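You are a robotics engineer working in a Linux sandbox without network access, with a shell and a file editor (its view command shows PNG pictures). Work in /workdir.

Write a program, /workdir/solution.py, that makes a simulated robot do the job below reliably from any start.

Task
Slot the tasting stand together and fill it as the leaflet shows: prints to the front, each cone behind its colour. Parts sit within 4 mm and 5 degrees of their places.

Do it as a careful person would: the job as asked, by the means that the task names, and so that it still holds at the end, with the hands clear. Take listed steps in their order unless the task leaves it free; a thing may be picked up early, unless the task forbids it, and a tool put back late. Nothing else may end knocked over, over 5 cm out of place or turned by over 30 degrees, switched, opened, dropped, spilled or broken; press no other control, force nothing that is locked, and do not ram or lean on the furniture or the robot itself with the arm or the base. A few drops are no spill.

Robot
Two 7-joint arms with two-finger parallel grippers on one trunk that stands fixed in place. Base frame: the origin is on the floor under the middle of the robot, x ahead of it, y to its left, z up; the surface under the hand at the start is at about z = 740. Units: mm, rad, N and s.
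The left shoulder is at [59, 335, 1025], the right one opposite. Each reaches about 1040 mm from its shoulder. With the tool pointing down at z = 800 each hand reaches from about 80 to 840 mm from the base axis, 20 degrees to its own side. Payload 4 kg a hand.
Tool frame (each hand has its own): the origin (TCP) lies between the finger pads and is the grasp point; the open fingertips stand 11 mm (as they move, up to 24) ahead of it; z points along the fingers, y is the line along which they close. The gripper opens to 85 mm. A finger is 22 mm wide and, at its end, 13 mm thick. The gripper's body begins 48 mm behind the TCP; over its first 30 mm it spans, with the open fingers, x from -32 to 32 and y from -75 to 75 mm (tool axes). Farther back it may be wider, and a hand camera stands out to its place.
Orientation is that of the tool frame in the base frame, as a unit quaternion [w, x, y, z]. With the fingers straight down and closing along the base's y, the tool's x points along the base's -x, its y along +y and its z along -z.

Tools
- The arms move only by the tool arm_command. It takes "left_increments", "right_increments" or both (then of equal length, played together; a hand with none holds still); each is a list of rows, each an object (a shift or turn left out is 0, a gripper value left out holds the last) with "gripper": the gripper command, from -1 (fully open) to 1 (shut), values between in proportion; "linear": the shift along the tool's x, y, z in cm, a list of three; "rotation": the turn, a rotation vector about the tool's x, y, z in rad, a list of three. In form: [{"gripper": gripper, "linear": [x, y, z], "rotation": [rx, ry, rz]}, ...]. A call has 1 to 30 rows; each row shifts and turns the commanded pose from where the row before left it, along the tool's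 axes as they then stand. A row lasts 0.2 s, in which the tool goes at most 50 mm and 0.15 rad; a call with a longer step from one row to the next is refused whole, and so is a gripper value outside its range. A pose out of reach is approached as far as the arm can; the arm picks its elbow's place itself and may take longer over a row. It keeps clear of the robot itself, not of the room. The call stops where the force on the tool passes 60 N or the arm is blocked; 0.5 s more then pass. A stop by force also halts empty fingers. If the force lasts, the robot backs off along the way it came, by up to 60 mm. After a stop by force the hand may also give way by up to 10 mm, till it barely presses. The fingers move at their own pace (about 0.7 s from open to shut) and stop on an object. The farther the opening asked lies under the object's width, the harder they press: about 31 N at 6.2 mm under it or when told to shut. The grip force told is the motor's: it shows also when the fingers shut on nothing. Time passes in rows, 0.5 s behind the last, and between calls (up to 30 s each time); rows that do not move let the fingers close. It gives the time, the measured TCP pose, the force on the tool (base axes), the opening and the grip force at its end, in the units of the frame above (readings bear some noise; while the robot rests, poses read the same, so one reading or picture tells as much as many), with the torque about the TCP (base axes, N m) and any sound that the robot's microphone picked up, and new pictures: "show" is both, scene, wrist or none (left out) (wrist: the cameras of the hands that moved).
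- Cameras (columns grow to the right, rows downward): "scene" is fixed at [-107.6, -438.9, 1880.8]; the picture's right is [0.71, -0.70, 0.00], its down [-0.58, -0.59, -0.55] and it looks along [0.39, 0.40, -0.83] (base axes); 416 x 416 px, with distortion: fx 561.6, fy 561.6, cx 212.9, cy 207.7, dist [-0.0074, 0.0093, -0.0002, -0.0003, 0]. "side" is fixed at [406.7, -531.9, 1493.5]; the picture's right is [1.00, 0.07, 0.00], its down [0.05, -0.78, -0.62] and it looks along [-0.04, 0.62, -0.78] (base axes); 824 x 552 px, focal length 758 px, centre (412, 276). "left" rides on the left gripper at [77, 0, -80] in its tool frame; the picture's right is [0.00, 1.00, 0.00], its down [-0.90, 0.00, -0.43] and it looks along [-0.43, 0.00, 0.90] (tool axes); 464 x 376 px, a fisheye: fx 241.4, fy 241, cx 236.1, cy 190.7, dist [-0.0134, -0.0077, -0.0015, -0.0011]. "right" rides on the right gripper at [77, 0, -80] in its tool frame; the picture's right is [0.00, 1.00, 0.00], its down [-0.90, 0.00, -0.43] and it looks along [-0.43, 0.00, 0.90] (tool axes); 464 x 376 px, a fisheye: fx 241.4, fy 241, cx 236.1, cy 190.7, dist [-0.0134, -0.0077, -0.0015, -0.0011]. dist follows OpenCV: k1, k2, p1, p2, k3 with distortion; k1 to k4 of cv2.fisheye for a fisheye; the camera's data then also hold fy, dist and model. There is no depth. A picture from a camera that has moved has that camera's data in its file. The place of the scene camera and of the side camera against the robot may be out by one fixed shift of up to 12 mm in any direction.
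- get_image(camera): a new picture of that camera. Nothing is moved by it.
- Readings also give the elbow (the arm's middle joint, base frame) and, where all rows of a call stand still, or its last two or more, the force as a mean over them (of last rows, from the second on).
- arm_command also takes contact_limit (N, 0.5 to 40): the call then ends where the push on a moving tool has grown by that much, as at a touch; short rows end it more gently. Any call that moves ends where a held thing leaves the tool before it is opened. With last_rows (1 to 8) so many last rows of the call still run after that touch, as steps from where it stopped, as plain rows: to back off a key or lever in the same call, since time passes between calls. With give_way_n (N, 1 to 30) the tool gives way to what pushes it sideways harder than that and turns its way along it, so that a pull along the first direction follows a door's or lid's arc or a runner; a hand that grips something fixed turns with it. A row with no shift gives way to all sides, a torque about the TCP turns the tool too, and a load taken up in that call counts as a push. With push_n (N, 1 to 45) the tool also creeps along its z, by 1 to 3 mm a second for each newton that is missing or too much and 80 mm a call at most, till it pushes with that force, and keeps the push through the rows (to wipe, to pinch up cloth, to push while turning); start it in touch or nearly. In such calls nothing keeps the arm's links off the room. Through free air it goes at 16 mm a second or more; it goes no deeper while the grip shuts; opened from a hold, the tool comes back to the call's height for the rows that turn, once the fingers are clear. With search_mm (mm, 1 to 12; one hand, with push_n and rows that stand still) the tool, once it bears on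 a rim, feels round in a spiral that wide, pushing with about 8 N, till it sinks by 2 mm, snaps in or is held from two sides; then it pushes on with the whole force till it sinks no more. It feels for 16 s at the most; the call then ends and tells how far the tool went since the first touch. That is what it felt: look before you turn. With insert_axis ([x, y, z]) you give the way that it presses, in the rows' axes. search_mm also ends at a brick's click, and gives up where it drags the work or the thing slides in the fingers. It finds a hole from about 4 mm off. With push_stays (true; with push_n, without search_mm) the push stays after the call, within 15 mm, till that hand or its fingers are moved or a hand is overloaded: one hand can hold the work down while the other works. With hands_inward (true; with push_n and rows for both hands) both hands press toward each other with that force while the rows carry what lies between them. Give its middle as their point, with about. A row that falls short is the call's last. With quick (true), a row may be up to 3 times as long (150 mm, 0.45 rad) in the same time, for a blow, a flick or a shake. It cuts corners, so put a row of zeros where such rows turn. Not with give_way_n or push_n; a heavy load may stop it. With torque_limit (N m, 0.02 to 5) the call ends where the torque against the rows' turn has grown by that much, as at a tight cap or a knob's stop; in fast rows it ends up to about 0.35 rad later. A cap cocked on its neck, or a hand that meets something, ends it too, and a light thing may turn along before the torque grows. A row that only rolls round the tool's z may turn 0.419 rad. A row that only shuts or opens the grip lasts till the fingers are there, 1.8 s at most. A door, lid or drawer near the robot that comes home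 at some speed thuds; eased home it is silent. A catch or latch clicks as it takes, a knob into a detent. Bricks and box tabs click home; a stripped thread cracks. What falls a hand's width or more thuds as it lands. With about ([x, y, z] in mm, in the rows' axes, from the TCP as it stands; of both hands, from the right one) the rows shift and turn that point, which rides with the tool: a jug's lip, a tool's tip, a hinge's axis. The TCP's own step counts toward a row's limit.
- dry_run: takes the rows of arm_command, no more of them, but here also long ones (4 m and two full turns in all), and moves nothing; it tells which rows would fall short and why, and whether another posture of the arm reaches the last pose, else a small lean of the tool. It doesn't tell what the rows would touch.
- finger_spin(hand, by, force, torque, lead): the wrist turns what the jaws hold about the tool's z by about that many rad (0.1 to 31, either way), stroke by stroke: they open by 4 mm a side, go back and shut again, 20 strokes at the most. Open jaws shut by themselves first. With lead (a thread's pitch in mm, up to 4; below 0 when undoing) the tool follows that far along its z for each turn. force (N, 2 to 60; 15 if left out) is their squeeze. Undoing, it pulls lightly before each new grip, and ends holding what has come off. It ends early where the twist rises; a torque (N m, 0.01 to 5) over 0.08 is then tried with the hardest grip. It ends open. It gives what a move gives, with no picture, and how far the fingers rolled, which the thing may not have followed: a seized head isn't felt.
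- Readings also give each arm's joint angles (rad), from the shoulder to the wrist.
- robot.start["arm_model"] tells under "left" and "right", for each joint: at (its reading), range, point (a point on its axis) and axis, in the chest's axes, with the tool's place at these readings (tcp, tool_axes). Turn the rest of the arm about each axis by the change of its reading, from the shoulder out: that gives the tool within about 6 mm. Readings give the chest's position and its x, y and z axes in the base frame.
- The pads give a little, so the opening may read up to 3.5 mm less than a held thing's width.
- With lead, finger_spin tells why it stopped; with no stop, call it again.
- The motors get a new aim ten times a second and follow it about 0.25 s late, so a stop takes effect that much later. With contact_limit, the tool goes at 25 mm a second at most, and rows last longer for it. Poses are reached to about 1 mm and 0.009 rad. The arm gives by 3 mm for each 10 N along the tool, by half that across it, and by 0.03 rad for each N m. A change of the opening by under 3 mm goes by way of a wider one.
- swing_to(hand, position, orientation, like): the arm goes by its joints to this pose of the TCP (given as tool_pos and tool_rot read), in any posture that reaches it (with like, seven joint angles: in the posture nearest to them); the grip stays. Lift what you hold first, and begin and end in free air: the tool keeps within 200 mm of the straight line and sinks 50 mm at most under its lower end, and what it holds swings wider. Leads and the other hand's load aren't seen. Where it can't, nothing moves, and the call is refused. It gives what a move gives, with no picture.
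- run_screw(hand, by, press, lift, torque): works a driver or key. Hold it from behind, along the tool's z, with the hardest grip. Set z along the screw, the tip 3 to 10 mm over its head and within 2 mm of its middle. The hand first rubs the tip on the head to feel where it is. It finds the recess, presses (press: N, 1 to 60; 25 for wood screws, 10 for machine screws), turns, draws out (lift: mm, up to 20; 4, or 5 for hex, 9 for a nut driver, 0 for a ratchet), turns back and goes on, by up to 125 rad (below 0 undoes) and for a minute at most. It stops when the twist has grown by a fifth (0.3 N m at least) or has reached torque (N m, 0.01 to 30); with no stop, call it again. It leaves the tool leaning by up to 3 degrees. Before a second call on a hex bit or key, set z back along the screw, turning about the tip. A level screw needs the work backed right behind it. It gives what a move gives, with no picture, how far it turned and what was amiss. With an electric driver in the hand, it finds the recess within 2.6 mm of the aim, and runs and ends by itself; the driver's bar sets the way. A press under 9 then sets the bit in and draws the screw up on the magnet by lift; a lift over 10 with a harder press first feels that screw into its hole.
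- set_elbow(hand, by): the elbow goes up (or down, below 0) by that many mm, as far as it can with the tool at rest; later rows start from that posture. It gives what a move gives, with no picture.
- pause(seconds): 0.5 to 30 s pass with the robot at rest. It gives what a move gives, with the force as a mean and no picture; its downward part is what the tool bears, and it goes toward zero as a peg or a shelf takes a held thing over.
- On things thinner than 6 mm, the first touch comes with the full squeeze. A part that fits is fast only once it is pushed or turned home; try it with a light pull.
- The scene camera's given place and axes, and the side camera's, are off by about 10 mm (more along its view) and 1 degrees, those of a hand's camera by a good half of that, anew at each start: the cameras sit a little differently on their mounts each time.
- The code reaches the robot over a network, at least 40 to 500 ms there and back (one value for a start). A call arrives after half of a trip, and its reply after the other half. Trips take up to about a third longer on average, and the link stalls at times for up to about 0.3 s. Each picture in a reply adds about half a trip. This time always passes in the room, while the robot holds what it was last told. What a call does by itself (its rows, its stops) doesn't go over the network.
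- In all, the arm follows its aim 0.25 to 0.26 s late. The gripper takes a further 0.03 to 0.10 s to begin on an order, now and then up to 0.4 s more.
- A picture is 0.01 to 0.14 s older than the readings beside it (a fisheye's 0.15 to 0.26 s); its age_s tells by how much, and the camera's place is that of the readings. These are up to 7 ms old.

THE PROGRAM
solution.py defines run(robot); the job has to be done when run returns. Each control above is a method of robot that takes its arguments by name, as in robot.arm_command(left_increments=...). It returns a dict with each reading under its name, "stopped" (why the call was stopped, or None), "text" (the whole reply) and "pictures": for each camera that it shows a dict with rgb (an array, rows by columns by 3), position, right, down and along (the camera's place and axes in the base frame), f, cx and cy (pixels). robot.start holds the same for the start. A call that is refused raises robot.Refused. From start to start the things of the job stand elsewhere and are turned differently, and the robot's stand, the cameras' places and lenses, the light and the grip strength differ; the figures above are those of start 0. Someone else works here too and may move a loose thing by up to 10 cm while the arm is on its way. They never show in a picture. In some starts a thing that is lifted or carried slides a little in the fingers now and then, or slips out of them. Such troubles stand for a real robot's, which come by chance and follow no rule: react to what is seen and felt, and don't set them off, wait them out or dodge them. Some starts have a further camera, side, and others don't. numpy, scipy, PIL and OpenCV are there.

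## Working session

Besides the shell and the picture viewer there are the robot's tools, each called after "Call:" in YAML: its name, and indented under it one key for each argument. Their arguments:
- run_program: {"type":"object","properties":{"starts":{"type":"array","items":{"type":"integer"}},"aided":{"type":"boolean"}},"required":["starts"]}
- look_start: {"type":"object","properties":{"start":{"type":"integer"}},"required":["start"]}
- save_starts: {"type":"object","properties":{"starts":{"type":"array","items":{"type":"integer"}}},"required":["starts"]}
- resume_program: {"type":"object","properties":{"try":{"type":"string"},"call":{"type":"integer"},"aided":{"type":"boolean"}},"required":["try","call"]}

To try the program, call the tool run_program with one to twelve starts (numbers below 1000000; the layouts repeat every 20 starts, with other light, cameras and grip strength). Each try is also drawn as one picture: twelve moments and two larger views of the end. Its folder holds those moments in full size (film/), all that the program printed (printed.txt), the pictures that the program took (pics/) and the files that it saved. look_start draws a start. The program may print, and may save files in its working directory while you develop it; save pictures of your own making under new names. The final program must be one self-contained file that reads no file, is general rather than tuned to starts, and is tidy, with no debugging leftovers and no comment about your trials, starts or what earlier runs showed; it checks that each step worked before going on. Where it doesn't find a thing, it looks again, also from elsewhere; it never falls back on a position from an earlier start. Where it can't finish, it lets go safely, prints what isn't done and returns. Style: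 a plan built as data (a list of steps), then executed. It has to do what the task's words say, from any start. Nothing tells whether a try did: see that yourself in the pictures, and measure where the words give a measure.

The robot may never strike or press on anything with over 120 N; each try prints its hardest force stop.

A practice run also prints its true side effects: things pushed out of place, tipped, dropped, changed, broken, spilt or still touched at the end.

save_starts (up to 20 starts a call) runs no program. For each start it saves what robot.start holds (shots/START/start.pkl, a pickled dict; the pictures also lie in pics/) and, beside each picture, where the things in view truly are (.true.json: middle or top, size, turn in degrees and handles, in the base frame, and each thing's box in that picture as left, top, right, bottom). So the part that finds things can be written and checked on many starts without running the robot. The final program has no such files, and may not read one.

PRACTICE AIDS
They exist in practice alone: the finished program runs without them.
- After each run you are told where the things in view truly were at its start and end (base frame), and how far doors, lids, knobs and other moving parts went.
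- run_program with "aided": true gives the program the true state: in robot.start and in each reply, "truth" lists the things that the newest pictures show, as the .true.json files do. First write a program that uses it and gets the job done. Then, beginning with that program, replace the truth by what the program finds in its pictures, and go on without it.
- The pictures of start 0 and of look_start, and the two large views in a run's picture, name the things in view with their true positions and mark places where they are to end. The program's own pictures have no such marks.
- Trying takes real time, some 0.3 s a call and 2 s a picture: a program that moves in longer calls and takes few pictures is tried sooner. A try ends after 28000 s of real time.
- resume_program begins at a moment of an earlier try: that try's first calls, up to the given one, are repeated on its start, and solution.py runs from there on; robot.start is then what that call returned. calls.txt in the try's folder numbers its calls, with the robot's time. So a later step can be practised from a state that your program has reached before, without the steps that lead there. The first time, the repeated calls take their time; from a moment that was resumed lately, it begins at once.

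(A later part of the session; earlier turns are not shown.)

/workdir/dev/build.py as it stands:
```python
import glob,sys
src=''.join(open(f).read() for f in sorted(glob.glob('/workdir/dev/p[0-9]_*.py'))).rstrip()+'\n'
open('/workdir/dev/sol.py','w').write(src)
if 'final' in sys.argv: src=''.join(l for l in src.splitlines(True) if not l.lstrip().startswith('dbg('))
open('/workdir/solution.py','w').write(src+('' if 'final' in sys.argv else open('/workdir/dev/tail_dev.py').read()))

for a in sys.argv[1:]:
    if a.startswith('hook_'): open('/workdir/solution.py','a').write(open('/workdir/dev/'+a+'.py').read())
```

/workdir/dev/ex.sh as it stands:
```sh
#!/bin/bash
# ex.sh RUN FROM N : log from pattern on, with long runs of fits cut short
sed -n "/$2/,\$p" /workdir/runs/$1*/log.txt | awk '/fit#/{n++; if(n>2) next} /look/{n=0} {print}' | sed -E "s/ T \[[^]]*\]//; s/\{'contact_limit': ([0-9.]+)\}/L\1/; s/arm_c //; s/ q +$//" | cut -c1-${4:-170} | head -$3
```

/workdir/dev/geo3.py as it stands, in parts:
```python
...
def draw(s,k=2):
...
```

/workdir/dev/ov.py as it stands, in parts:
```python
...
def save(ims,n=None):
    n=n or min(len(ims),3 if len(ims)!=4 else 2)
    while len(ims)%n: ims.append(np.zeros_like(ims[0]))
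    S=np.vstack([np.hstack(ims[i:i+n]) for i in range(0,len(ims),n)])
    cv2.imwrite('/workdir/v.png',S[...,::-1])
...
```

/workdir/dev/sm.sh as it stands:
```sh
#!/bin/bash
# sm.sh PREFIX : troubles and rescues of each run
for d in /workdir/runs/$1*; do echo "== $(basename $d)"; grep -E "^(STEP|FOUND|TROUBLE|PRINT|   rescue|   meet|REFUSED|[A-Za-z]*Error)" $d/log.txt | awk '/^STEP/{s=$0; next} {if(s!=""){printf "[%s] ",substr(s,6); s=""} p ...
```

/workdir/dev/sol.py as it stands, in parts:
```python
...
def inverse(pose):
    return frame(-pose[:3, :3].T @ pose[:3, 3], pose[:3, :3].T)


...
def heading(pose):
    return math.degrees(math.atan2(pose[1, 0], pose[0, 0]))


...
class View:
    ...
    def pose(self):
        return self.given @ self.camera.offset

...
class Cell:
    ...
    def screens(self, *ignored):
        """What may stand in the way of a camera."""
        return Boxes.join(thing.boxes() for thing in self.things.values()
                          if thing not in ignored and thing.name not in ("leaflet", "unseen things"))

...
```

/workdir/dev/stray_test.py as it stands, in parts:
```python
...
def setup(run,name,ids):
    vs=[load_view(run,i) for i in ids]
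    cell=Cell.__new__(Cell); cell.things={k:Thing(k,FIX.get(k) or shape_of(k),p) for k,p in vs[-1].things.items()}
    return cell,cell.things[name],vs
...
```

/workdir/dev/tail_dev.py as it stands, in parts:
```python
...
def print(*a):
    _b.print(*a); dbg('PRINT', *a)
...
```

```bash
cd /workdir; dev/sm.sh 026 150; for r in 026_start58 026_start57 026_start44; do echo == $r; sed -n '/STEP toothpick pot/,/STEP inspect/p' runs/$r/log.txt | grep -E "choice|off \[|short|SEATED|search_mm" | sed -E "s/ q \[[^]]*\]//; s/\{'contact_limit': ([0-9.]+)\}/L\1/; s/arm_c //" | cut -c1-150; done
```

```text
== 026_start44

[rear side board] Trouble('hook') | Trouble('hook') | F [261.17 0.89 803.14] [-0. 0. 1.]
[label rail] Trouble('hook') | Trouble('hook') | F [438.15 264.74 775.12] [-0.01 0. 1. ]
[cone shelf] Trouble('hook') | Trouble('hook') | F [321.84 264.17 756.89] [0.06 0.01 1. ]
[green cone] Trouble('hook') | Trouble('hook') | F [543.76 -320.24 833.37] [0.01 0.01 1. ]
[toothpick pot] Trouble('hook') | Trouble('hook') | F [258.16 -155.75 768.45] [-0.03 0. 1. ]
[inspect] PRINT The stand is built and filled.
== 026_start57

[rear side board] Trouble('hook') | Trouble('hook') | F [258.56 0.55 803.95] [-0. 0. 1.]
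[label rail] Trouble('hook') | Trouble('hook') | F [375.52 293.66 773.97] [0. -0. 1.]
[cone shelf] Trouble('hook') | Trouble('hook') | F [259.49 257.88 756.44] [0.05 -0.01 1. ]
[green cone] Trouble('hook') | Trouble('hook') | F [484.28 -274.28 833.2 ] [-0.01 0. 1. ]
[toothpick pot] Trouble('hook') | Trouble('hook') | F [263.57 1.79 767.31] [0.01 -0.01 1. ]
[inspect] PRINT The stand is built and filled.
== 026_start58

[rear side board] Trouble('hook') | Trouble('hook') | F [311.19 -0.32 803.39] [-0. 0. 1.]
[label rail] Trouble('hook') | Trouble('hook') | F [415.96 356.8 775.18] [-0. 0. 1.]
[cone shelf] Trouble('hook') | Trouble('hook') | F [296.61 329.94 756.92] [0.04 -0.01 1. ]
[green cone] Trouble('hook') | Trouble('hook') | F [487.09 -206.27 833.62] [0. -0. 1.]
[toothpick pot] Trouble('hook') | Trouble('hook') | F [267.78 -1.78 769.06] [0. -0.01 1. ]
[inspect] PRINT The stand is built and filled.
== 026_start58
   choice left 2.5 [ 0.26  0.   -0.97] 56
   choice left 2.5 [ 0.26  0.   -0.97] 56
   off [-1.63  1.   24.88 -0.07 -0.15 -0.38]
   off [ 1.62  0.5  -2.07 -0.09 -2.    0.17]
   off [ 1.12  0.45 -0.38  0.02 -1.18 -0.02]
   off [0.22 0.5  1.15 0.09 0.01 0.09]
   short 1.2 [ 1.08 -0.5 ]
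   SEATED toothpick pot True [ 0.27 -0.59  1.43  0.12  0.67  0.  ]
== 026_start57
   choice left 2.5 [ 0.26  0.   -0.97] 56
   choice left 2.5 [-0.26  0.   -0.97] 56
   off [ 1.08 -1.88 25.13 -0.28 -1.06 -0.  ]
   off [ 1.61  0.43 -1.47 -0.19 -0.9   0.12]
   short 1.7 [ 0.25 -0.36]
   SEATED toothpick pot True [-0.34  0.62  0.6  -0.9  -0.24 -0.  ]
== 026_start44
   choice right 3.3 [ 0.26  0.   -0.97] 56
   choice left 3.9 [-0.26  0.   -0.97] 56
   off [-1.81  2.08 23.91 -0.1   0.15 -0.22]
   off [ 0.03 -0.75  0.23 -0.11 -0.71  0.26]
   short 1.5 [-0.    0.68]
   SEATED toothpick pot True [ 0.77 -0.09  0.28 -0.18  0.05 -0.  ]
```

View /workdir/runs/026_start57/film.png

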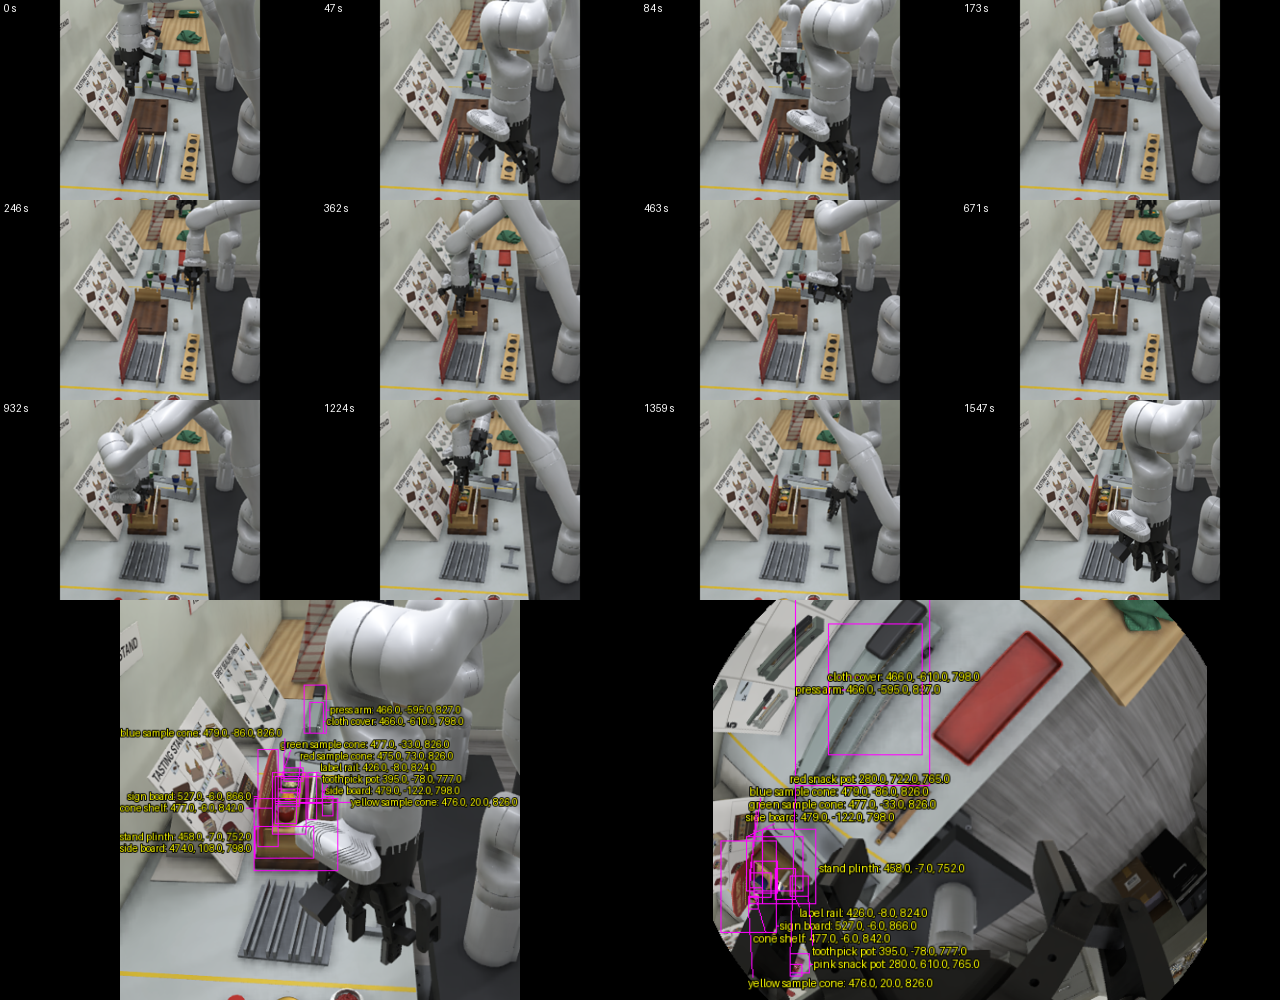

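```bash
cd /workdir/dev; python3 build.py; mkdir -p bak/027; cp p[0-9]_*.py bak/027/; grep -c hook ../solution.py
```

```text
1
```

Call:
run_program:
  starts: [60,61,62,63,64,65,66,67,68,69,70,71]

```text
start 60: the program ran to its end; ended at 1070 s after 370 calls; force stops 0; side effects: none; picture: runs/027_start60/film.png
truly, at the start (base frame, mm): stand plinth middle [402.0, -10.0, 752.0], turned -92.0 degrees; side board middle [447.0, 304.0, 795.0], turned -75.0 degrees; side board middle [487.0, 315.0, 795.0], turned -75.0 degrees; label rail middle [406.0, 293.0, 771.0], turned -75.0 degrees; sign board middle [528.0, 326.0, 813.0], turned -75.0 degrees; cone shelf middle [261.0, 316.0, 757.0], turned -86.0 degrees; red sample cone middle [451.0, -218.0, 806.0], turned -83.0 degrees; yellow sample cone middle [300.0, -237.0, 806.0], turned -83.0 degrees; green sample cone middle [526.0, -209.0, 806.0], turned -83.0 degrees; blue sample cone middle [375.0, -228.0, 806.0], turned -83.0 degrees; toothpick pot middle [529.0, -5.0, 769.0], turned -116.0 degrees; board rest middle [467.0, 309.0, 752.0], turned -75.0 degrees; cone carrier middle [413.0, -223.0, 782.0], turned -83.0 degrees; leaflet middle [697.0, -15.0, 873.0], turned -92.0 degrees; shelf rest middle [261.0, 316.0, 747.0], turned -86.0 degrees; cover knob middle [506.0, 500.0, 753.0], turned 90.0 degrees
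truly, at the end (base frame, mm): stand plinth middle [402.0, -9.0, 752.0], turned -92.0 degrees; side board middle [417.0, -125.0, 798.0], turned 178.0 degrees; side board middle [424.0, 105.0, 798.0], turned -2.0 degrees; label rail middle [370.0, -8.0, 824.0], turned -92.0 degrees; sign board middle [470.0, -12.0, 866.0], turned -92.0 degrees; cone shelf middle [421.0, -10.0, 842.0], turned -92.0 degrees; red sample cone middle [423.0, 70.0, 826.0], turned -61.0 degrees; yellow sample cone middle [422.0, 16.0, 826.0], turned 44.0 degrees; green sample cone middle [420.0, -36.0, 826.0], turned 13.0 degrees; blue sample cone middle [418.0, -90.0, 826.0], turned -1.0 degrees; toothpick pot middle [334.0, -78.0, 777.0], turned 48.0 degrees; press arm middle [466.0, -595.0, 827.0], turned -90.0 degrees; pink snack pot middle [280.0, 610.0, 765.0], turned -88.0 degrees; cloth cover middle [466.0, -610.0, 798.0], turned -90.0 degrees; red snack pot middle [280.0, 722.0, 765.0], turned -87.0 degrees; teal snack pot middle [393.0, 609.0, 765.0], turned -94.0 degrees
The stand is built and filled.

start 61: the program ran to its end; ended at 981 s after 355 calls; force stops 0; side effects: none; picture: runs/027_start61/film.png
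truly, at the start (base frame, mm): stand plinth middle [550.0, -31.0, 752.0], turned -84.0 degrees; side board middle [539.0, 325.0, 795.0], turned -83.0 degrees; side board middle [581.0, 330.0, 795.0], turned -83.0 degrees; label rail middle [497.0, 320.0, 771.0], turned -83.0 degrees; sign board middle [622.0, 335.0, 813.0], turned -83.0 degrees; cone shelf middle [377.0, 233.0, 757.0], turned -102.0 degrees; red sample cone middle [544.0, -280.0, 806.0], turned -96.0 degrees; yellow sample cone middle [392.0, -264.0, 806.0], turned -96.0 degrees; green sample cone middle [619.0, -287.0, 806.0], turned -96.0 degrees; blue sample cone middle [468.0, -272.0, 806.0], turned -96.0 degrees; toothpick pot middle [404.0, -19.0, 769.0], turned 77.0 degrees; cone carrier middle [506.0, -276.0, 782.0], turned -96.0 degrees; board rest middle [560.0, 328.0, 752.0], turned -83.0 degrees; shelf rest middle [377.0, 233.0, 747.0], turned -102.0 degrees; leaflet middle [791.0, 2.0, 873.0], turned -90.0 degrees; seed jar middle [421.0, 500.0, 763.0], turned -90.0 degrees
truly, at the end (base frame, mm): stand plinth middle [551.0, -30.0, 752.0], turned -84.0 degrees; side board middle [581.0, -143.0, 798.0], turned 6.0 degrees; side board middle [557.0, 86.0, 798.0], turned -174.0 degrees; label rail middle [519.0, -34.0, 824.0], turned -84.0 degrees; sign board middle [619.0, -24.0, 866.0], turned -84.0 degrees; cone shelf middle [568.0, -28.0, 842.0], turned 96.0 degrees; red sample cone middle [560.0, 51.0, 826.0], turned -84.0 degrees; yellow sample cone middle [565.0, -2.0, 826.0], turned 6.0 degrees; green sample cone middle [571.0, -55.0, 826.0], turned -84.0 degrees; blue sample cone middle [577.0, -107.0, 826.0], turned -55.0 degrees; toothpick pot middle [493.0, -107.0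, 777.0], turned 152.0 degrees; pink snack pot middle [380.0, 610.0, 765.0], turned -88.0 degrees; red snack pot middle [380.0, 723.0, 765.0], turned -87.0 degrees; red scrap tray middle [389.0, -725.0, 751.0], turned -90.0 degrees; seed jar middle [421.0, 500.0, 763.0], turned -90.0 degrees; press arm middle [566.0, -595.0, 827.0], turned -90.0 degrees
The stand is built and filled.

start 62: the program ran to its end; ended at 1078 s after 258 calls; force stops 0; side effects: none; picture: runs/027_start62/film.png
truly, at the start (base frame, mm): stand plinth middle [403.0, -38.0, 752.0], turned -88.0 degrees; side board middle [416.0, 313.0, 795.0], turned -101.0 degrees; side board middle [458.0, 305.0, 795.0], turned -101.0 degrees; label rail middle [375.0, 320.0, 771.0], turned -101.0 degrees; sign board middle [499.0, 297.0, 813.0], turned -101.0 degrees; cone shelf middle [256.0, 296.0, 757.0], turned -89.0 degrees; red sample cone middle [439.0, -255.0, 806.0], turned -94.0 degrees; yellow sample cone middle [288.0, -244.0, 806.0], turned -94.0 degrees; green sample cone middle [515.0, -261.0, 806.0], turned -94.0 degrees; blue sample cone middle [364.0, -250.0, 806.0], turned -94.0 degrees; toothpick pot middle [274.0, -112.0, 769.0], turned 26.0 degrees; board rest middle [437.0, 309.0, 752.0], turned -101.0 degrees; cone carrier middle [402.0, -253.0, 782.0], turned -94.0 degrees; leaflet middle [679.0, -125.0, 873.0], turned -86.0 degrees; shelf rest middle [256.0, 296.0, 747.0], turned -89.0 degrees; cover knob middle [506.0, 500.0, 753.0], turned 90.0 degrees
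truly, at the end (base frame, mm): stand plinth middle [403.0, -38.0, 752.0], turned -88.0 degrees; side board middle [426.0, -152.0, 798.0], turned 2.0 degrees; side board middle [417.0, 77.0, 798.0], turned -178.0 degrees; label rail middle [372.0, -39.0, 824.0], turned -88.0 degrees; sign board middle [445.0, 376.0, 768.0], turned -98.0 degrees; cone shelf middle [421.0, -38.0, 842.0], turned -88.0 degrees; red sample cone middle [439.0, -255.0, 806.0], turned -94.0 degrees; yellow sample cone middle [288.0, -244.0, 806.0], turned -94.0 degrees; green sample cone middle [515.0, -261.0, 806.0], turned -94.0 degrees; blue sample cone middle [364.0, -250.0, 806.0], turned -94.0 degrees; toothpick pot middle [274.0, -112.0, 769.0], turned 26.0 degrees; press arm middle [466.0, -595.0, 827.0], turned -90.0 degrees; pink snack pot middle [280.0, 610.0, 765.0], turned -88.0 degrees; cloth cover middle [466.0, -610.0, 798.0], turned -90.0 degrees; red snack pot middle [280.0, 723.0, 765.0], turned -87.0 degrees; teal snack pot middle [393.0, 610.0, 765.0], turned -94.0 degrees
Stopped: no hand can take the sign board to its place.
Not in place: sign board, red cone, green cone, yellow cone, blue cone, toothpick pot.

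start 63: the program ran to its end; ended at 1033 s after 352 calls; force stops 0; side effects: none; picture: runs/027_start63/film.png
truly, at the start (base frame, mm): stand plinth middle [580.0, -62.0, 752.0], turned -86.0 degrees; side board middle [571.0, 259.0, 795.0], turned -83.0 degrees; side board middle [612.0, 265.0, 795.0], turned -83.0 degrees; label rail middle [529.0, 254.0, 771.0], turned -83.0 degrees; sign board middle [654.0, 270.0, 813.0], turned -83.0 degrees; cone shelf middle [429.0, 227.0, 757.0], turned -87.0 degrees; red sample cone middle [596.0, -308.0, 806.0], turned -98.0 degrees; yellow sample cone middle [446.0, -288.0, 806.0], turned -98.0 degrees; green sample cone middle [672.0, -318.0, 806.0], turned -98.0 degrees; blue sample cone middle [521.0, -298.0, 806.0], turned -98.0 degrees; toothpick pot middle [391.0, -54.0, 769.0], turned -167.0 degrees; cone carrier middle [559.0, -303.0, 782.0], turned -98.0 degrees; shelf rest middle [429.0, 227.0, 747.0], turned -87.0 degrees; board rest middle [592.0, 262.0, 752.0], turned -83.0 degrees; burnt heating bar middle [436.0, -495.0, 756.0], turned -90.0 degrees; card rest middle [436.0, -495.0, 746.0], turned -90.0 degrees
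truly, at the end (base frame, mm): stand plinth middle [580.0, -62.0, 752.0], turned -86.0 degrees; side board middle [606.0, -176.0, 798.0], turned 4.0 degrees; side board middle [590.0, 54.0, 798.0], turned -176.0 degrees; label rail middle [548.0, -65.0, 824.0], turned -86.0 degrees; sign board middle [648.0, -58.0, 866.0], turned -86.0 degrees; cone shelf middle [598.0, -61.0, 842.0], turned 94.0 degrees; red sample cone middle [591.0, 18.0, 826.0], turned -88.0 degrees; yellow sample cone middle [595.0, -35.0, 825.0], turned -108.0 degrees; green sample cone middle [599.0, -88.0, 826.0], turned -145.0 degrees; blue sample cone middle [603.0, -141.0, 826.0], turned -56.0 degrees; toothpick pot middle [520.0, -137.0, 777.0], turned -103.0 degrees; pink snack pot middle [430.0, 560.0, 765.0], turned -88.0 degrees; burnt heating bar middle [436.0, -495.0, 756.0], turned -90.0 degrees; red scrap tray middle [439.0, -775.0, 751.0], turned -90.0 degrees; card rest middle [436.0, -495.0, 746.0], turned -90.0 degrees; press arm middle [616.0, -645.0, 827.0], turned -90.0 degrees
The stand is built and filled.

start 64: the program ran to its end; ended at 929 s after 317 calls; force stops 0; side effects: none; picture: runs/027_start64/film.png
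truly, at the start (base frame, mm): stand plinth middle [502.0, -74.0, 752.0], turned -98.0 degrees; side board middle [482.0, 262.0, 795.0], turned -92.0 degrees; side board middle [524.0, 261.0, 795.0], turned -92.0 degrees; label rail middle [440.0, 263.0, 771.0], turned -92.0 degrees; sign board middle [566.0, 259.0, 813.0], turned -92.0 degrees; cone shelf middle [321.0, 263.0, 757.0], turned -81.0 degrees; red sample cone middle [467.0, -315.0, 806.0], turned -93.0 degrees; yellow sample cone middle [316.0, -308.0, 806.0], turned -93.0 degrees; green sample cone middle [543.0, -318.0, 806.0], turned -93.0 degrees; blue sample cone middle [392.0, -312.0, 806.0], turned -93.0 degrees; toothpick pot middle [323.0, -132.0, 769.0], turned 104.0 degrees; cone carrier middle [430.0, -313.0, 782.0], turned -93.0 degrees; board rest middle [503.0, 261.0, 752.0], turned -92.0 degrees; shelf rest middle [321.0, 263.0, 747.0], turned -81.0 degrees; seed jar middle [371.0, 450.0, 763.0], turned -90.0 degrees; leaflet middle [742.0, -43.0, 873.0], turned -88.0 degrees
truly, at the end (base frame, mm): stand plinth middle [502.0, -75.0, 752.0], turned -98.0 degrees; side board middle [505.0, -191.0, 798.0], turned 172.0 degrees; side board middle [535.0, 37.0, 798.0], turned 172.0 degrees; label rail middle [471.0, -70.0, 824.0], turned -98.0 degrees; sign board middle [570.0, -84.0, 866.0], turned -98.0 degrees; cone shelf middle [521.0, -77.0, 842.0], turned -98.0 degrees; red sample cone middle [531.0, 3.0, 825.0], turned -60.0 degrees; yellow sample cone middle [524.0, -51.0, 825.0], turned 47.0 degrees; green sample cone middle [517.0, -103.0, 826.0], turned 22.0 degrees; blue sample cone middle [510.0, -155.0, 825.0], turned 1.0 degrees; toothpick pot middle [428.0, -135.0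, 777.0], turned -99.0 degrees; cone carrier middle [428.0, -314.0, 782.0], turned -93.0 degrees; red snack pot middle [330.0, 673.0, 765.0], turned -87.0 degrees; pink snack pot middle [330.0, 560.0, 765.0], turned -88.0 degrees; blue snack pot middle [330.0, 784.0, 765.0], turned -94.0 degrees; teal snack pot middle [443.0, 560.0, 765.0], turned -94.0 degrees
The stand is built and filled.

start 65: the program ran to its end; ended at 892 s after 340 calls; force stops 0; side effects: none; picture: runs/027_start65/film.png
truly, at the start (base frame, mm): stand plinth middle [580.0, -11.0, 752.0], turned -88.0 degrees; side board middle [516.0, 288.0, 795.0], turned -82.0 degrees; side board middle [557.0, 294.0, 795.0], turned -82.0 degrees; label rail middle [474.0, 282.0, 771.0], turned -82.0 degrees; sign board middle [599.0, 300.0, 813.0], turned -82.0 degrees; cone shelf middle [370.0, 212.0, 757.0], turned -101.0 degrees; red sample cone middle [568.0, -278.0, 806.0], turned -96.0 degrees; yellow sample cone middle [417.0, -263.0, 806.0], turned -96.0 degrees; green sample cone middle [644.0, -285.0, 806.0], turned -96.0 degrees; blue sample cone middle [492.0, -270.0, 806.0], turned -96.0 degrees; toothpick pot middle [432.0, -51.0, 769.0], turned 36.0 degrees; cone carrier middle [530.0, -274.0, 782.0], turned -96.0 degrees; shelf rest middle [370.0, 212.0, 747.0], turned -101.0 degrees; board rest middle [537.0, 291.0, 752.0], turned -82.0 degrees; burnt heating bar middle [386.0, -445.0, 756.0], turned -90.0 degrees; card rest middle [386.0, -445.0, 746.0], turned -90.0 degrees
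truly, at the end (base frame, mm): stand plinth middle [580.0, -11.0, 752.0], turned -88.0 degrees; side board middle [603.0, -125.0, 798.0], turned -178.0 degrees; side board middle [593.0, 104.0, 798.0], turned -178.0 degrees; label rail middle [548.0, -13.0, 824.0], turned -88.0 degrees; sign board middle [648.0, -8.0, 866.0], turned -88.0 degrees; cone shelf middle [598.0, -10.0, 842.0], turned -88.0 degrees; red sample cone middle [594.0, 69.0, 826.0], turned -73.0 degrees; yellow sample cone middle [597.0, 16.0, 826.0], turned -88.0 degrees; green sample cone middle [598.0, -37.0, 826.0], turned -88.0 degrees; blue sample cone middle [601.0, -89.0, 826.0], turned -104.0 degrees; toothpick pot middle [517.0, -84.0, 777.0], turned -172.0 degrees; pink snack pot middle [380.0, 610.0, 765.0], turned -88.0 degrees; red snack pot middle [380.0, 723.0, 765.0], turned -87.0 degrees; red scrap tray middle [389.0, -725.0, 751.0], turned -90.0 degrees; seed jar middle [421.0, 500.0, 763.0], turned -90.0 degrees; press arm middle [566.0, -595.0, 827.0], turned -90.0 degrees
The stand is built and filled.

start 66: the program ran to its end; ended at 1017 s after 361 calls; force stops 0; side effects: none; picture: runs/027_start66/film.png
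truly, at the start (base frame, mm): stand plinth middle [405.0, 36.0, 752.0], turned -96.0 degrees; side board middle [449.0, 365.0, 795.0], turned -79.0 degrees; side board middle [490.0, 373.0, 795.0], turned -79.0 degrees; label rail middle [408.0, 357.0, 771.0], turned -79.0 degrees; sign board middle [532.0, 381.0, 813.0], turned -79.0 degrees; cone shelf middle [302.0, 333.0, 757.0], turned -81.0 degrees; red sample cone middle [448.0, -192.0, 806.0], turned -91.0 degrees; yellow sample cone middle [296.0, -190.0, 806.0], turned -91.0 degrees; green sample cone middle [524.0, -193.0, 806.0], turned -91.0 degrees; blue sample cone middle [372.0, -191.0, 806.0], turned -91.0 degrees; toothpick pot middle [354.0, -287.0, 769.0], turned -110.0 degrees; cone carrier middle [410.0, -192.0, 782.0], turned -91.0 degrees; leaflet middle [685.0, -51.0, 873.0], turned -88.0 degrees; board rest middle [470.0, 369.0, 752.0], turned -79.0 degrees; burnt heating bar middle [286.0, -395.0, 756.0], turned -90.0 degrees; shelf rest middle [302.0, 333.0, 747.0], turned -81.0 degrees
truly, at the end (base frame, mm): stand plinth middle [405.0, 36.0, 752.0], turned -95.0 degrees; side board middle [413.0, -81.0, 798.0], turned -6.0 degrees; side board middle [435.0, 148.0, 798.0], turned 174.0 degrees; label rail middle [375.0, 39.0, 824.0], turned -95.0 degrees; sign board middle [474.0, 29.0, 866.0], turned -95.0 degrees; cone shelf middle [424.0, 34.0, 842.0], turned -96.0 degrees; red sample cone middle [432.0, 115.0, 826.0], turned 135.0 degrees; yellow sample cone middle [425.0, 61.0, 825.0], turned 92.0 degrees; green sample cone middle [421.0, 8.0, 826.0], turned 9.0 degrees; blue sample cone middle [416.0, -44.0, 826.0], turned -35.0 degrees; toothpick pot middle [334.0,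 -27.0, 777.0], turned 106.0 degrees; press arm middle [466.0, -545.0, 827.0], turned -90.0 degrees; pink snack pot middle [280.0, 660.0, 765.0], turned -88.0 degrees; seed jar middle [321.0, 550.0, 763.0], turned -90.0 degrees; teal snack pot middle [393.0, 659.0, 765.0], turned -94.0 degrees; red scrap tray middle [289.0, -675.0, 751.0], turned -90.0 degrees
The stand is built and filled.

start 67: the program ran to its end; ended at 920 s after 346 calls; force stops 0; side effects: none; picture: runs/027_start67/film.png
truly, at the start (base frame, mm): stand plinth middle [516.0, 12.0, 752.0], turned -92.0 degrees; side board middle [503.0, 362.0, 795.0], turned -98.0 degrees; side board middle [545.0, 356.0, 795.0], turned -98.0 degrees; label rail middle [462.0, 368.0, 771.0], turned -98.0 degrees; sign board middle [586.0, 350.0, 813.0], turned -98.0 degrees; cone shelf middle [315.0, 297.0, 757.0], turned -99.0 degrees; red sample cone middle [460.0, -223.0, 806.0], turned -85.0 degrees; yellow sample cone middle [309.0, -236.0, 806.0], turned -85.0 degrees; green sample cone middle [536.0, -216.0, 806.0], turned -85.0 degrees; blue sample cone middle [385.0, -230.0, 806.0], turned -85.0 degrees; toothpick pot middle [307.0, -3.0, 769.0], turned -169.0 degrees; cone carrier middle [423.0, -226.0, 782.0], turned -85.0 degrees; board rest middle [524.0, 359.0, 752.0], turned -98.0 degrees; shelf rest middle [315.0, 297.0, 747.0], turned -99.0 degrees; leaflet middle [738.0, 4.0, 873.0], turned -92.0 degrees; burnt heating bar middle [336.0, -395.0, 756.0], turned -90.0 degrees
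truly, at the end (base frame, mm): stand plinth middle [516.0, 12.0, 752.0], turned -92.0 degrees; side board middle [531.0, -104.0, 798.0], turned 178.0 degrees; side board middle [538.0, 126.0, 798.0], turned 178.0 degrees; label rail middle [485.0, 13.0, 824.0], turned -92.0 degrees; sign board middle [584.0, 9.0, 866.0], turned -92.0 degrees; cone shelf middle [534.0, 11.0, 842.0], turned -92.0 degrees; red sample cone middle [537.0, 91.0, 826.0], turned -47.0 degrees; yellow sample cone middle [535.0, 38.0, 826.0], turned 43.0 degrees; green sample cone middle [533.0, -15.0, 826.0], turned 13.0 degrees; blue sample cone middle [531.0, -68.0, 826.0], turned 43.0 degrees; toothpick pot middle [448.0, -56.0, 777.0], turned -36.0 degrees; pink snack pot middle [330.0, 660.0, 765.0], turned -88.0 degrees; seed jar middle [371.0, 550.0, 763.0], turned -90.0 degrees; red scrap tray middle [339.0, -675.0, 751.0], turned -90.0 degrees; press arm middle [516.0, -545.0, 827.0], turned -90.0 degrees; red snack pot middle [330.0, 773.0, 765.0], turned -87.0 degrees
The stand is built and filled.

start 68: the program ran to its end; ended at 972 s after 371 calls; force stops 0; side effects: none; picture: runs/027_start68/film.png
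truly, at the start (base frame, mm): stand plinth middle [401.0, -36.0, 752.0], turned -90.0 degrees; side board middle [452.0, 291.0, 795.0], turned -75.0 degrees; side board middle [493.0, 302.0, 795.0], turned -75.0 degrees; label rail middle [412.0, 280.0, 771.0], turned -75.0 degrees; sign board middle [533.0, 313.0, 813.0], turned -75.0 degrees; cone shelf middle [275.0, 291.0, 757.0], turned -80.0 degrees; red sample cone middle [439.0, -235.0, 806.0], turned -90.0 degrees; yellow sample cone middle [287.0, -235.0, 806.0], turned -90.0 degrees; green sample cone middle [515.0, -235.0, 806.0], turned -90.0 degrees; blue sample cone middle [363.0, -235.0, 806.0], turned -90.0 degrees; toothpick pot middle [453.0, -327.0, 769.0], turned -130.0 degrees; cone carrier middle [401.0, -235.0, 782.0], turned -90.0 degrees; board rest middle [473.0, 297.0, 752.0], turned -75.0 degrees; leaflet middle [695.0, -20.0, 873.0], turned -90.0 degrees; shelf rest middle [275.0, 291.0, 747.0], turned -80.0 degrees; burnt heating bar middle [286.0, -445.0, 756.0], turned -90.0 degrees
truly, at the end (base frame, mm): stand plinth middle [401.0, -37.0, 752.0], turned -90.0 degrees; side board middle [419.0, -152.0, 798.0], turned 0.0 degrees; side board middle [419.0, 78.0, 798.0], turned 0.0 degrees; label rail middle [369.0, -36.0, 824.0], turned -90.0 degrees; sign board middle [469.0, -37.0, 866.0], turned -90.0 degrees; cone shelf middle [419.0, -37.0, 842.0], turned -90.0 degrees; red sample cone middle [419.0, 42.0, 826.0], turned -45.0 degrees; yellow sample cone middle [420.0, -11.0, 826.0], turned 30.0 degrees; green sample cone middle [419.0, -63.0, 826.0], turned 15.0 degrees; blue sample cone middle [420.0, -118.0, 826.0], turned 31.0 degrees; toothpick pot middle [336.0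, -106.0, 777.0], turned -40.0 degrees; press arm middle [466.0, -595.0, 827.0], turned -90.0 degrees; pink snack pot middle [280.0, 610.0, 765.0], turned -88.0 degrees; cloth cover middle [466.0, -610.0, 798.0], turned -90.0 degrees; red snack pot middle [280.0, 723.0, 765.0], turned -87.0 degrees; teal snack pot middle [393.0, 610.0, 765.0], turned -94.0 degrees
The stand is built and filled.

start 69: the program ran to its end; ended at 882 s after 337 calls; force stops 0; side effects: none; picture: runs/027_start69/film.png
truly, at the start (base frame, mm): stand plinth middle [477.0, 4.0, 752.0], turned -15.0 degrees; side board middle [506.0, 278.0, 795.0], turned -80.0 degrees; side board middle [547.0, 286.0, 795.0], turned -80.0 degrees; label rail middle [465.0, 271.0, 771.0], turned -80.0 degrees; sign board middle [589.0, 293.0, 813.0], turned -80.0 degrees; cone shelf middle [314.0, 298.0, 757.0], turned -83.0 degrees; red sample cone middle [464.0, -211.0, 806.0], turned -98.0 degrees; yellow sample cone middle [313.0, -191.0, 806.0], turned -98.0 degrees; green sample cone middle [539.0, -221.0, 806.0], turned -98.0 degrees; blue sample cone middle [389.0, -201.0, 806.0], turned -98.0 degrees; toothpick pot middle [432.0, -358.0, 769.0], turned 11.0 degrees; board rest middle [527.0, 282.0, 752.0], turned -80.0 degrees; thumb nut middle [516.0, -494.0, 803.0], turned -90.0 degrees; cone carrier middle [426.0, -206.0, 782.0], turned -98.0 degrees; shelf rest middle [314.0, 298.0, 747.0], turned -83.0 degrees; burnt heating bar middle [336.0, -445.0, 756.0], turned -90.0 degrees
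truly, at the end (base frame, mm): stand plinth middle [477.0, 5.0, 752.0], turned -15.0 degrees; side board middle [593.0, -8.0, 798.0], turned -105.0 degrees; side board middle [371.0, 52.0, 798.0], turned -105.0 degrees; label rail middle [469.0, -26.0, 824.0], turned -15.0 degrees; sign board middle [495.0, 70.0, 866.0], turned -15.0 degrees; cone shelf middle [482.0, 22.0, 842.0], turned -15.0 degrees; red sample cone middle [405.0, 43.0, 826.0], turned -15.0 degrees; yellow sample cone middle [457.0, 29.0, 826.0], turned -17.0 degrees; green sample cone middle [508.0, 15.0, 826.0], turned -15.0 degrees; blue sample cone middle [559.0, 0.0, 826.0], turned 16.0 degrees; toothpick pot middle [527.0, -78.0, 777.0], turned 176.0 degrees; pink snack pot middle [330.0, 610.0, 765.0], turned -88.0 degrees; press arm middle [516.0, -595.0, 827.0], turned -90.0 degrees; red scrap tray middle [339.0, -725.0, 751.0], turned -90.0 degrees; teal snack pot middle [443.0, 609.0, 765.0], turned -94.0 degrees; seed jar middle [371.0, 500.0, 763.0], turned -90.0 degrees
The stand is built and filled.

start 70: the program ran to its end; ended at 1124 s after 366 calls; force stops 0; side effects: none; picture: runs/027_start70/film.png
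truly, at the start (base frame, mm): stand plinth middle [524.0, -116.0, 752.0], turned -88.0 degrees; side board middle [478.0, 197.0, 795.0], turned -104.0 degrees; side board middle [519.0, 187.0, 795.0], turned -104.0 degrees; label rail middle [438.0, 207.0, 771.0], turned -104.0 degrees; sign board middle [560.0, 177.0, 813.0], turned -104.0 degrees; cone shelf middle [322.0, 119.0, 757.0], turned -96.0 degrees; red sample cone middle [485.0, -362.0, 806.0], turned -83.0 degrees; yellow sample cone middle [334.0, -379.0, 806.0], turned -83.0 degrees; green sample cone middle [560.0, -353.0, 806.0], turned -83.0 degrees; blue sample cone middle [409.0, -370.0, 806.0], turned -83.0 degrees; toothpick pot middle [349.0, -165.0, 769.0], turned 141.0 degrees; cone carrier middle [447.0, -366.0, 782.0], turned -83.0 degrees; shelf rest middle [322.0, 119.0, 747.0], turned -96.0 degrees; board rest middle [499.0, 192.0, 752.0], turned -104.0 degrees; leaflet middle [744.0, -108.0, 873.0], turned -92.0 degrees; burnt heating bar middle [336.0, -545.0, 756.0], turned -90.0 degrees
truly, at the end (base frame, mm): stand plinth middle [524.0, -116.0, 752.0], turned -88.0 degrees; side board middle [547.0, -231.0, 798.0], turned -178.0 degrees; side board middle [539.0, -1.0, 798.0], turned -178.0 degrees; label rail middle [493.0, -117.0, 824.0], turned -88.0 degrees; sign board middle [592.0, -114.0, 866.0], turned -88.0 degrees; cone shelf middle [543.0, -116.0, 842.0], turned -88.0 degrees; red sample cone middle [540.0, -36.0, 825.0], turned 55.0 degrees; yellow sample cone middle [542.0, -89.0, 826.0], turned 107.0 degrees; green sample cone middle [543.0, -142.0, 826.0], turned 47.0 degrees; blue sample cone middle [546.0, -196.0, 826.0], turned 31.0 degrees; toothpick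 pot middle [461.0, -188.0, 777.0], turned -7.0 degrees; burnt heating bar middle [336.0, -545.0, 756.0], turned -90.0 degrees; press arm middle [516.0, -695.0, 827.0], turned -90.0 degrees; card rest middle [336.0, -545.0, 746.0], turned -90.0 degrees; cloth cover middle [516.0, -710.0, 798.0], turned -90.0 degrees; teal snack pot middle [443.0, 509.0, 765.0], turned -94.0 degrees
The stand is built and filled.

start 71: the program ran to its end; ended at 1057 s after 356 calls; force stops 0; side effects: none; picture: runs/027_start71/film.png
truly, at the start (base frame, mm): stand plinth middle [414.0, -80.0, 752.0], turned 146.0 degrees; side board middle [437.0, 246.0, 795.0], turned -100.0 degrees; side board middle [478.0, 239.0, 795.0], turned -100.0 degrees; label rail middle [395.0, 253.0, 771.0], turned -100.0 degrees; sign board middle [520.0, 232.0, 813.0], turned -100.0 degrees; cone shelf middle [271.0, 249.0, 757.0], turned -86.0 degrees; red sample cone middle [439.0, -285.0, 806.0], turned -90.0 degrees; yellow sample cone middle [287.0, -285.0, 806.0], turned -90.0 degrees; green sample cone middle [515.0, -285.0, 806.0], turned -90.0 degrees; blue sample cone middle [363.0, -285.0, 806.0], turned -90.0 degrees; toothpick pot middle [399.0, -414.0, 769.0], turned -33.0 degrees; cone carrier middle [401.0, -285.0, 782.0], turned -90.0 degrees; leaflet middle [695.0, -70.0, 873.0], turned -90.0 degrees; board rest middle [458.0, 243.0, 752.0], turned -100.0 degrees; burnt heating bar middle [286.0, -495.0, 756.0], turned -90.0 degrees; card rest middle [286.0, -495.0, 746.0], turned -90.0 degrees
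truly, at the end (base frame, mm): stand plinth middle [414.0, -80.0, 752.0], turned 146.0 degrees; side board middle [499.0, -160.0, 798.0], turned -124.0 degrees; side board middle [309.0, -30.0, 798.0], turned -124.0 degrees; label rail middle [432.0, -54.0, 824.0], turned 146.0 degrees; sign board middle [375.0, -136.0, 866.0], turned 146.0 degrees; cone shelf middle [404.0, -94.0, 842.0], turned -34.0 degrees; red sample cone middle [468.0, -140.0, 826.0], turned 11.0 degrees; yellow sample cone middle [426.0, -109.0, 826.0], turned -52.0 degrees; green sample cone middle [381.0, -80.0, 826.0], turned 86.0 degrees; blue sample cone middle [338.0, -51.0, 826.0], turned 42.0 degrees; toothpick pot middle [394.0, 14.0, 777.0], turned 112.0 degrees; press arm middle [466.0, -645.0, 827.0], turned -90.0 degrees; red snack pot middle [280.0, 673.0, 765.0], turned -87.0 degrees; cloth cover middle [466.0, -660.0, 798.0], turned -90.0 degrees; pink snack pot middle [280.0, 560.0, 765.0], turned -88.0 degrees; teal snack pot middle [393.0, 560.0, 765.0], turned -94.0 degrees
The stand is built and filled.
```

```bash
cd /workdir; dev/sm.sh 027 150 | grep -v "^$" | grep -v "^.inspect. PRINT The stand"; dev/ex.sh 027_start62 "STEP sign" 36 190 | grep -v "fit#"
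```

```text
== 027_start60
[inspect] F [335.2 -79.99 777.44] [-0. 0.08 1. ] | PRINT The stand is built and filled.
== 027_start61
[inspect] F [493.5 -107.55 776.87] [-0.01 0.03 1. ] | PRINT The stand is built and filled.
== 027_start62
[sign board] LOST | F [438.45 378.12 768.85] [-0.99 0.15 0.01] | Trouble('no hand can take the sign board to its place') | F [438.47 376.29 767.92] [-0.99 0.15 0. ] | Trouble('no hand can take the sign board to its place') | F [438.62 376.5 767.96] [-0.99 0.15 0.01] | Trouble('no hand can take the sign board to its place') | F [438.5 376.59 768.06] [-0.99 0.15 -0. ] | Trouble('no hand can take the sign board to its place') | F [438.54 376.59 768.1 ] [-0.99 0.15 0.01] | Trouble('no hand can take the sign board to its place') | F [438.68 376.27 768.15] [-0.99 0.15 0.02] | Trouble('no hand can take the sign board to its place') | F [438.59 376.85 768.1 ] [-0.99 0.15 -0. ] | Trouble('no hand can take the sign board to its place') | F [438.35 376.41 767.97] [-0.99 0.15 0. ] | Trouble('no hand can take the sign board to its place') | PRINT Stopped: no hand can take the sign board to its place. | PRINT Not in place: sign board, red cone, green cone, yellow cone, blue cone, toothpick pot.
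== 027_start63
== 027_start64
== 027_start65
== 027_start66
== 027_start67
[sign board] Trouble("the sign board doesn't sit right") | F [584.99 9.13 872.35] [0. 0. 1.]
== 027_start68
[label rail] Trouble("the label rail doesn't sit right") | F [368.27 -36.81 828.77] [0.02 0. 1. ]
== 027_start69
== 027_start70
[red cone] LOST | F [485.15 -362.45 833.18] [-0.04 -0.01 1. ]
== 027_start71
STEP sign board
   choice left 0.0 [-0.  0. -1.] 61
#149 434s l 2  [297.3, -3.0, 1006.1] F [-0.3, -0.4, 0.3] w 24.4 0.0
#150 442s r 26  [289.3, -640.7, 1089.2] F [0.7, -0.1, -0.4] w 61.7 0.0 q [-1.2, 0.2, -0.3, 1.5, 0.0, 1.4, 0.0] 
#151 449s l 30  [454.3, 227.1, 946.1] F [0.2, -0.2, 0.3] w 24.4 0.0 q [-0.4, 0.8, -1.3, 1.6, 0.8, 1.5, -0.3] 
#152 452s l 11  [501.9, 296.1, 927.4] F [0.4, 0.1, 0.5] w 24.4 0.1 q [-0.7, 1.0, -1.6, 1.7, 1.0, 1.6, 0.8] 
#153 453s l 2  [501.9, 296.1, 927.5] F [-0.2, 0.5, -0.2] w 24.4 0.0
look 45 left [502.0 296.3 927.8|-100.3 t0.9]
#154 457s l 4 L6 [509.0, 298.9, 925.9] F [0.3, -0.3, -0.5] w 24.4 0.1
#155 459s l 5 L6 [510.3, 298.9, 906.7] F [0.5, 0.7, 0.5] w 24.4 0.1
#156 460s l 3 L6 [510.3, 298.9, 906.8] F [-0.9, 0.1, 0.2] w 24.4 0.0
#157 462s l 3 L6 [509.9, 298.0, 906.8] F [0.7, 0.1, -0.2] w 24.4 0.1
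#158 463s l 3 L6 [509.0, 299.5, 906.6] F [0.2, -0.4, 0.2] w 24.4 0.0
#159 464s l 3 L6 [509.7, 297.9, 907.3] F [0.7, 0.4, -1.1] w 24.4 0.0
#160 469s l 17 L5 [509.3, 297.7, 865.1] F [0.4, 0.6, -0.6] w 24.4 0.1 q [-0.7, 1.1, -1.5, 1.8, 1.2, 1.4, 0.7] 
#161 471s l 6  [510.2, 298.3, 865.1] F [-0.1, 1.3, -0.4] w 6.2 32.3
#162 475s l 14 L12 [509.9, 298.8, 910.1] F [-0.3, -0.8, -1.1] w 6.2 32.3 q [-0.7, 1.1, -1.6, 1.7, 1.1, 1.5, 0.8] 
#163 478s l 20  [491.8, 134.2, 1036.9] F [-1.3, -2.0, 1.9] w 0.0 35.3 q [-0.3, 0.9, -1.5, 1.4, 0.9, 1.7, 0.5] heard: thud | stopped in row 12 (left hand): the held thing left the tool; the c
TROUBLE Trouble('the sign board slipped out of the hand')
#164 483s l 21  [290.8, 644.7, 1090.3] F [-0.7, -0.8, -0.7] w 0.0 35.2 q [-1.8, 0.6, -1.5, 1.5, 0.6, 1.6, -0.5] 
#165 488s swing l 0  [290.9, 645.1, 1090.7] F [-1.4, 0.0, 0.8] w 0.0 35.4 q [-1.0, 0.2, -0.0, 1.5, 0.0, 1.5, 0.1] 
#166 490s l 2  [291.0, 645.2, 1090.5] F [-0.4, 0.1, 0.6] w 85.0 0.0
#167 497s l 30  [486.6, 133.9, 1041.9] F [0.0, -0.7, -0.4] w 85.0 0.0 q [-0.0, 0.6, -0.8, 1.2, 0.3, 1.6, 2.4] 
#168 498s l 2  [486.6, 134.3, 1042.2] F [0.5, -0.3, -0.2] w 85.0 0.0
#169 500s l 2  [486.6, 134.3, 1042.1] F [-0.3, -0.9, -0.2] w 85.0 0.0
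look 46 left [486.3 134.4 1042.4|-179.9 t10.3]
#170 502s l 7  [382.7, 134.8, 974.0] F [0.2, 1.4, 0.0] w 85.0 0.1
#171 503s l 2  [382.7, 134.7, 973.8] F [0.6, 0.8, 0.0] w 85.0 0.0
look 47 left [382.4 135.2 973.7|179.8 t20.3]
#172 507s l 11  [455.7, 27.6, 976.4] F [-0.2, -0.5, 0.1] w 85.0 0.2 q [0.6, 0.7, -0.5, 1.3, 0.6, 1.5, 0.8] 
#173 508s l 2  [455.6, 27.6, 976.6] F [-0.1, -0.6, 0.2] w 85.0 0.0
look 48 left [455.3 27.6 976.5|-109.8 t19.8]
#174 515s l 30  [456.0, 239.8, 976.6] F [0.3, -0.7, 0.1] w 85.0 0.1 q [0.2, 0.2, 0.3, 1.9, -0.5, 1.0, -1.6] 
#175 516s l 2  [456.0, 239.8, 976.4] F [0.4, 0.5, 0.3] w 85.0 0.2
```

```bash
cd /workdir/dev; export OMP_NUM_THREADS=1; python3 - <<'E'
from stray_test import *
run='/workdir/runs/027_start62'
cell,part,vs=setup(run,'sign board',[50,51,52,53])
print(part.pose.round(2)); print({k:(t.pose[:3,3].round(1),round(heading(t.pose),1)) for k,t in cell.things.items() if k in ('rack','plinth','shelf rest','leaflet')})
print(inverse(cell.things['rack'].pose)@part.pose)
save([draw(v,[(part,(0,255,255))],cell.screens(part),size=560,pad=50) for v in vs])
E
```

```text
[[ -0.15   0.01  -0.99 510.46]
 [ -0.99   0.01   0.15 367.22]
 [  0.01   1.     0.01 768.35]
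 [  0.     0.     0.     1.  ]]
{'plinth': (array([403.1, -38.3, 740. ]), -88.0), 'leaflet': (array([ 584.5, -130.5,  740. ]), -86.0), 'rack': (array([437.1, 308.6, 739.9]), -100.7), 'shelf rest': (array([255.4, 296.2, 740. ]), 90.9)}
[[  1.    -0.01   0.04 -71.18]
 [  0.04   0.01  -1.    61.27]
 [  0.01   1.     0.01  28.46]
 [  0.     0.     0.     1.  ]]
```

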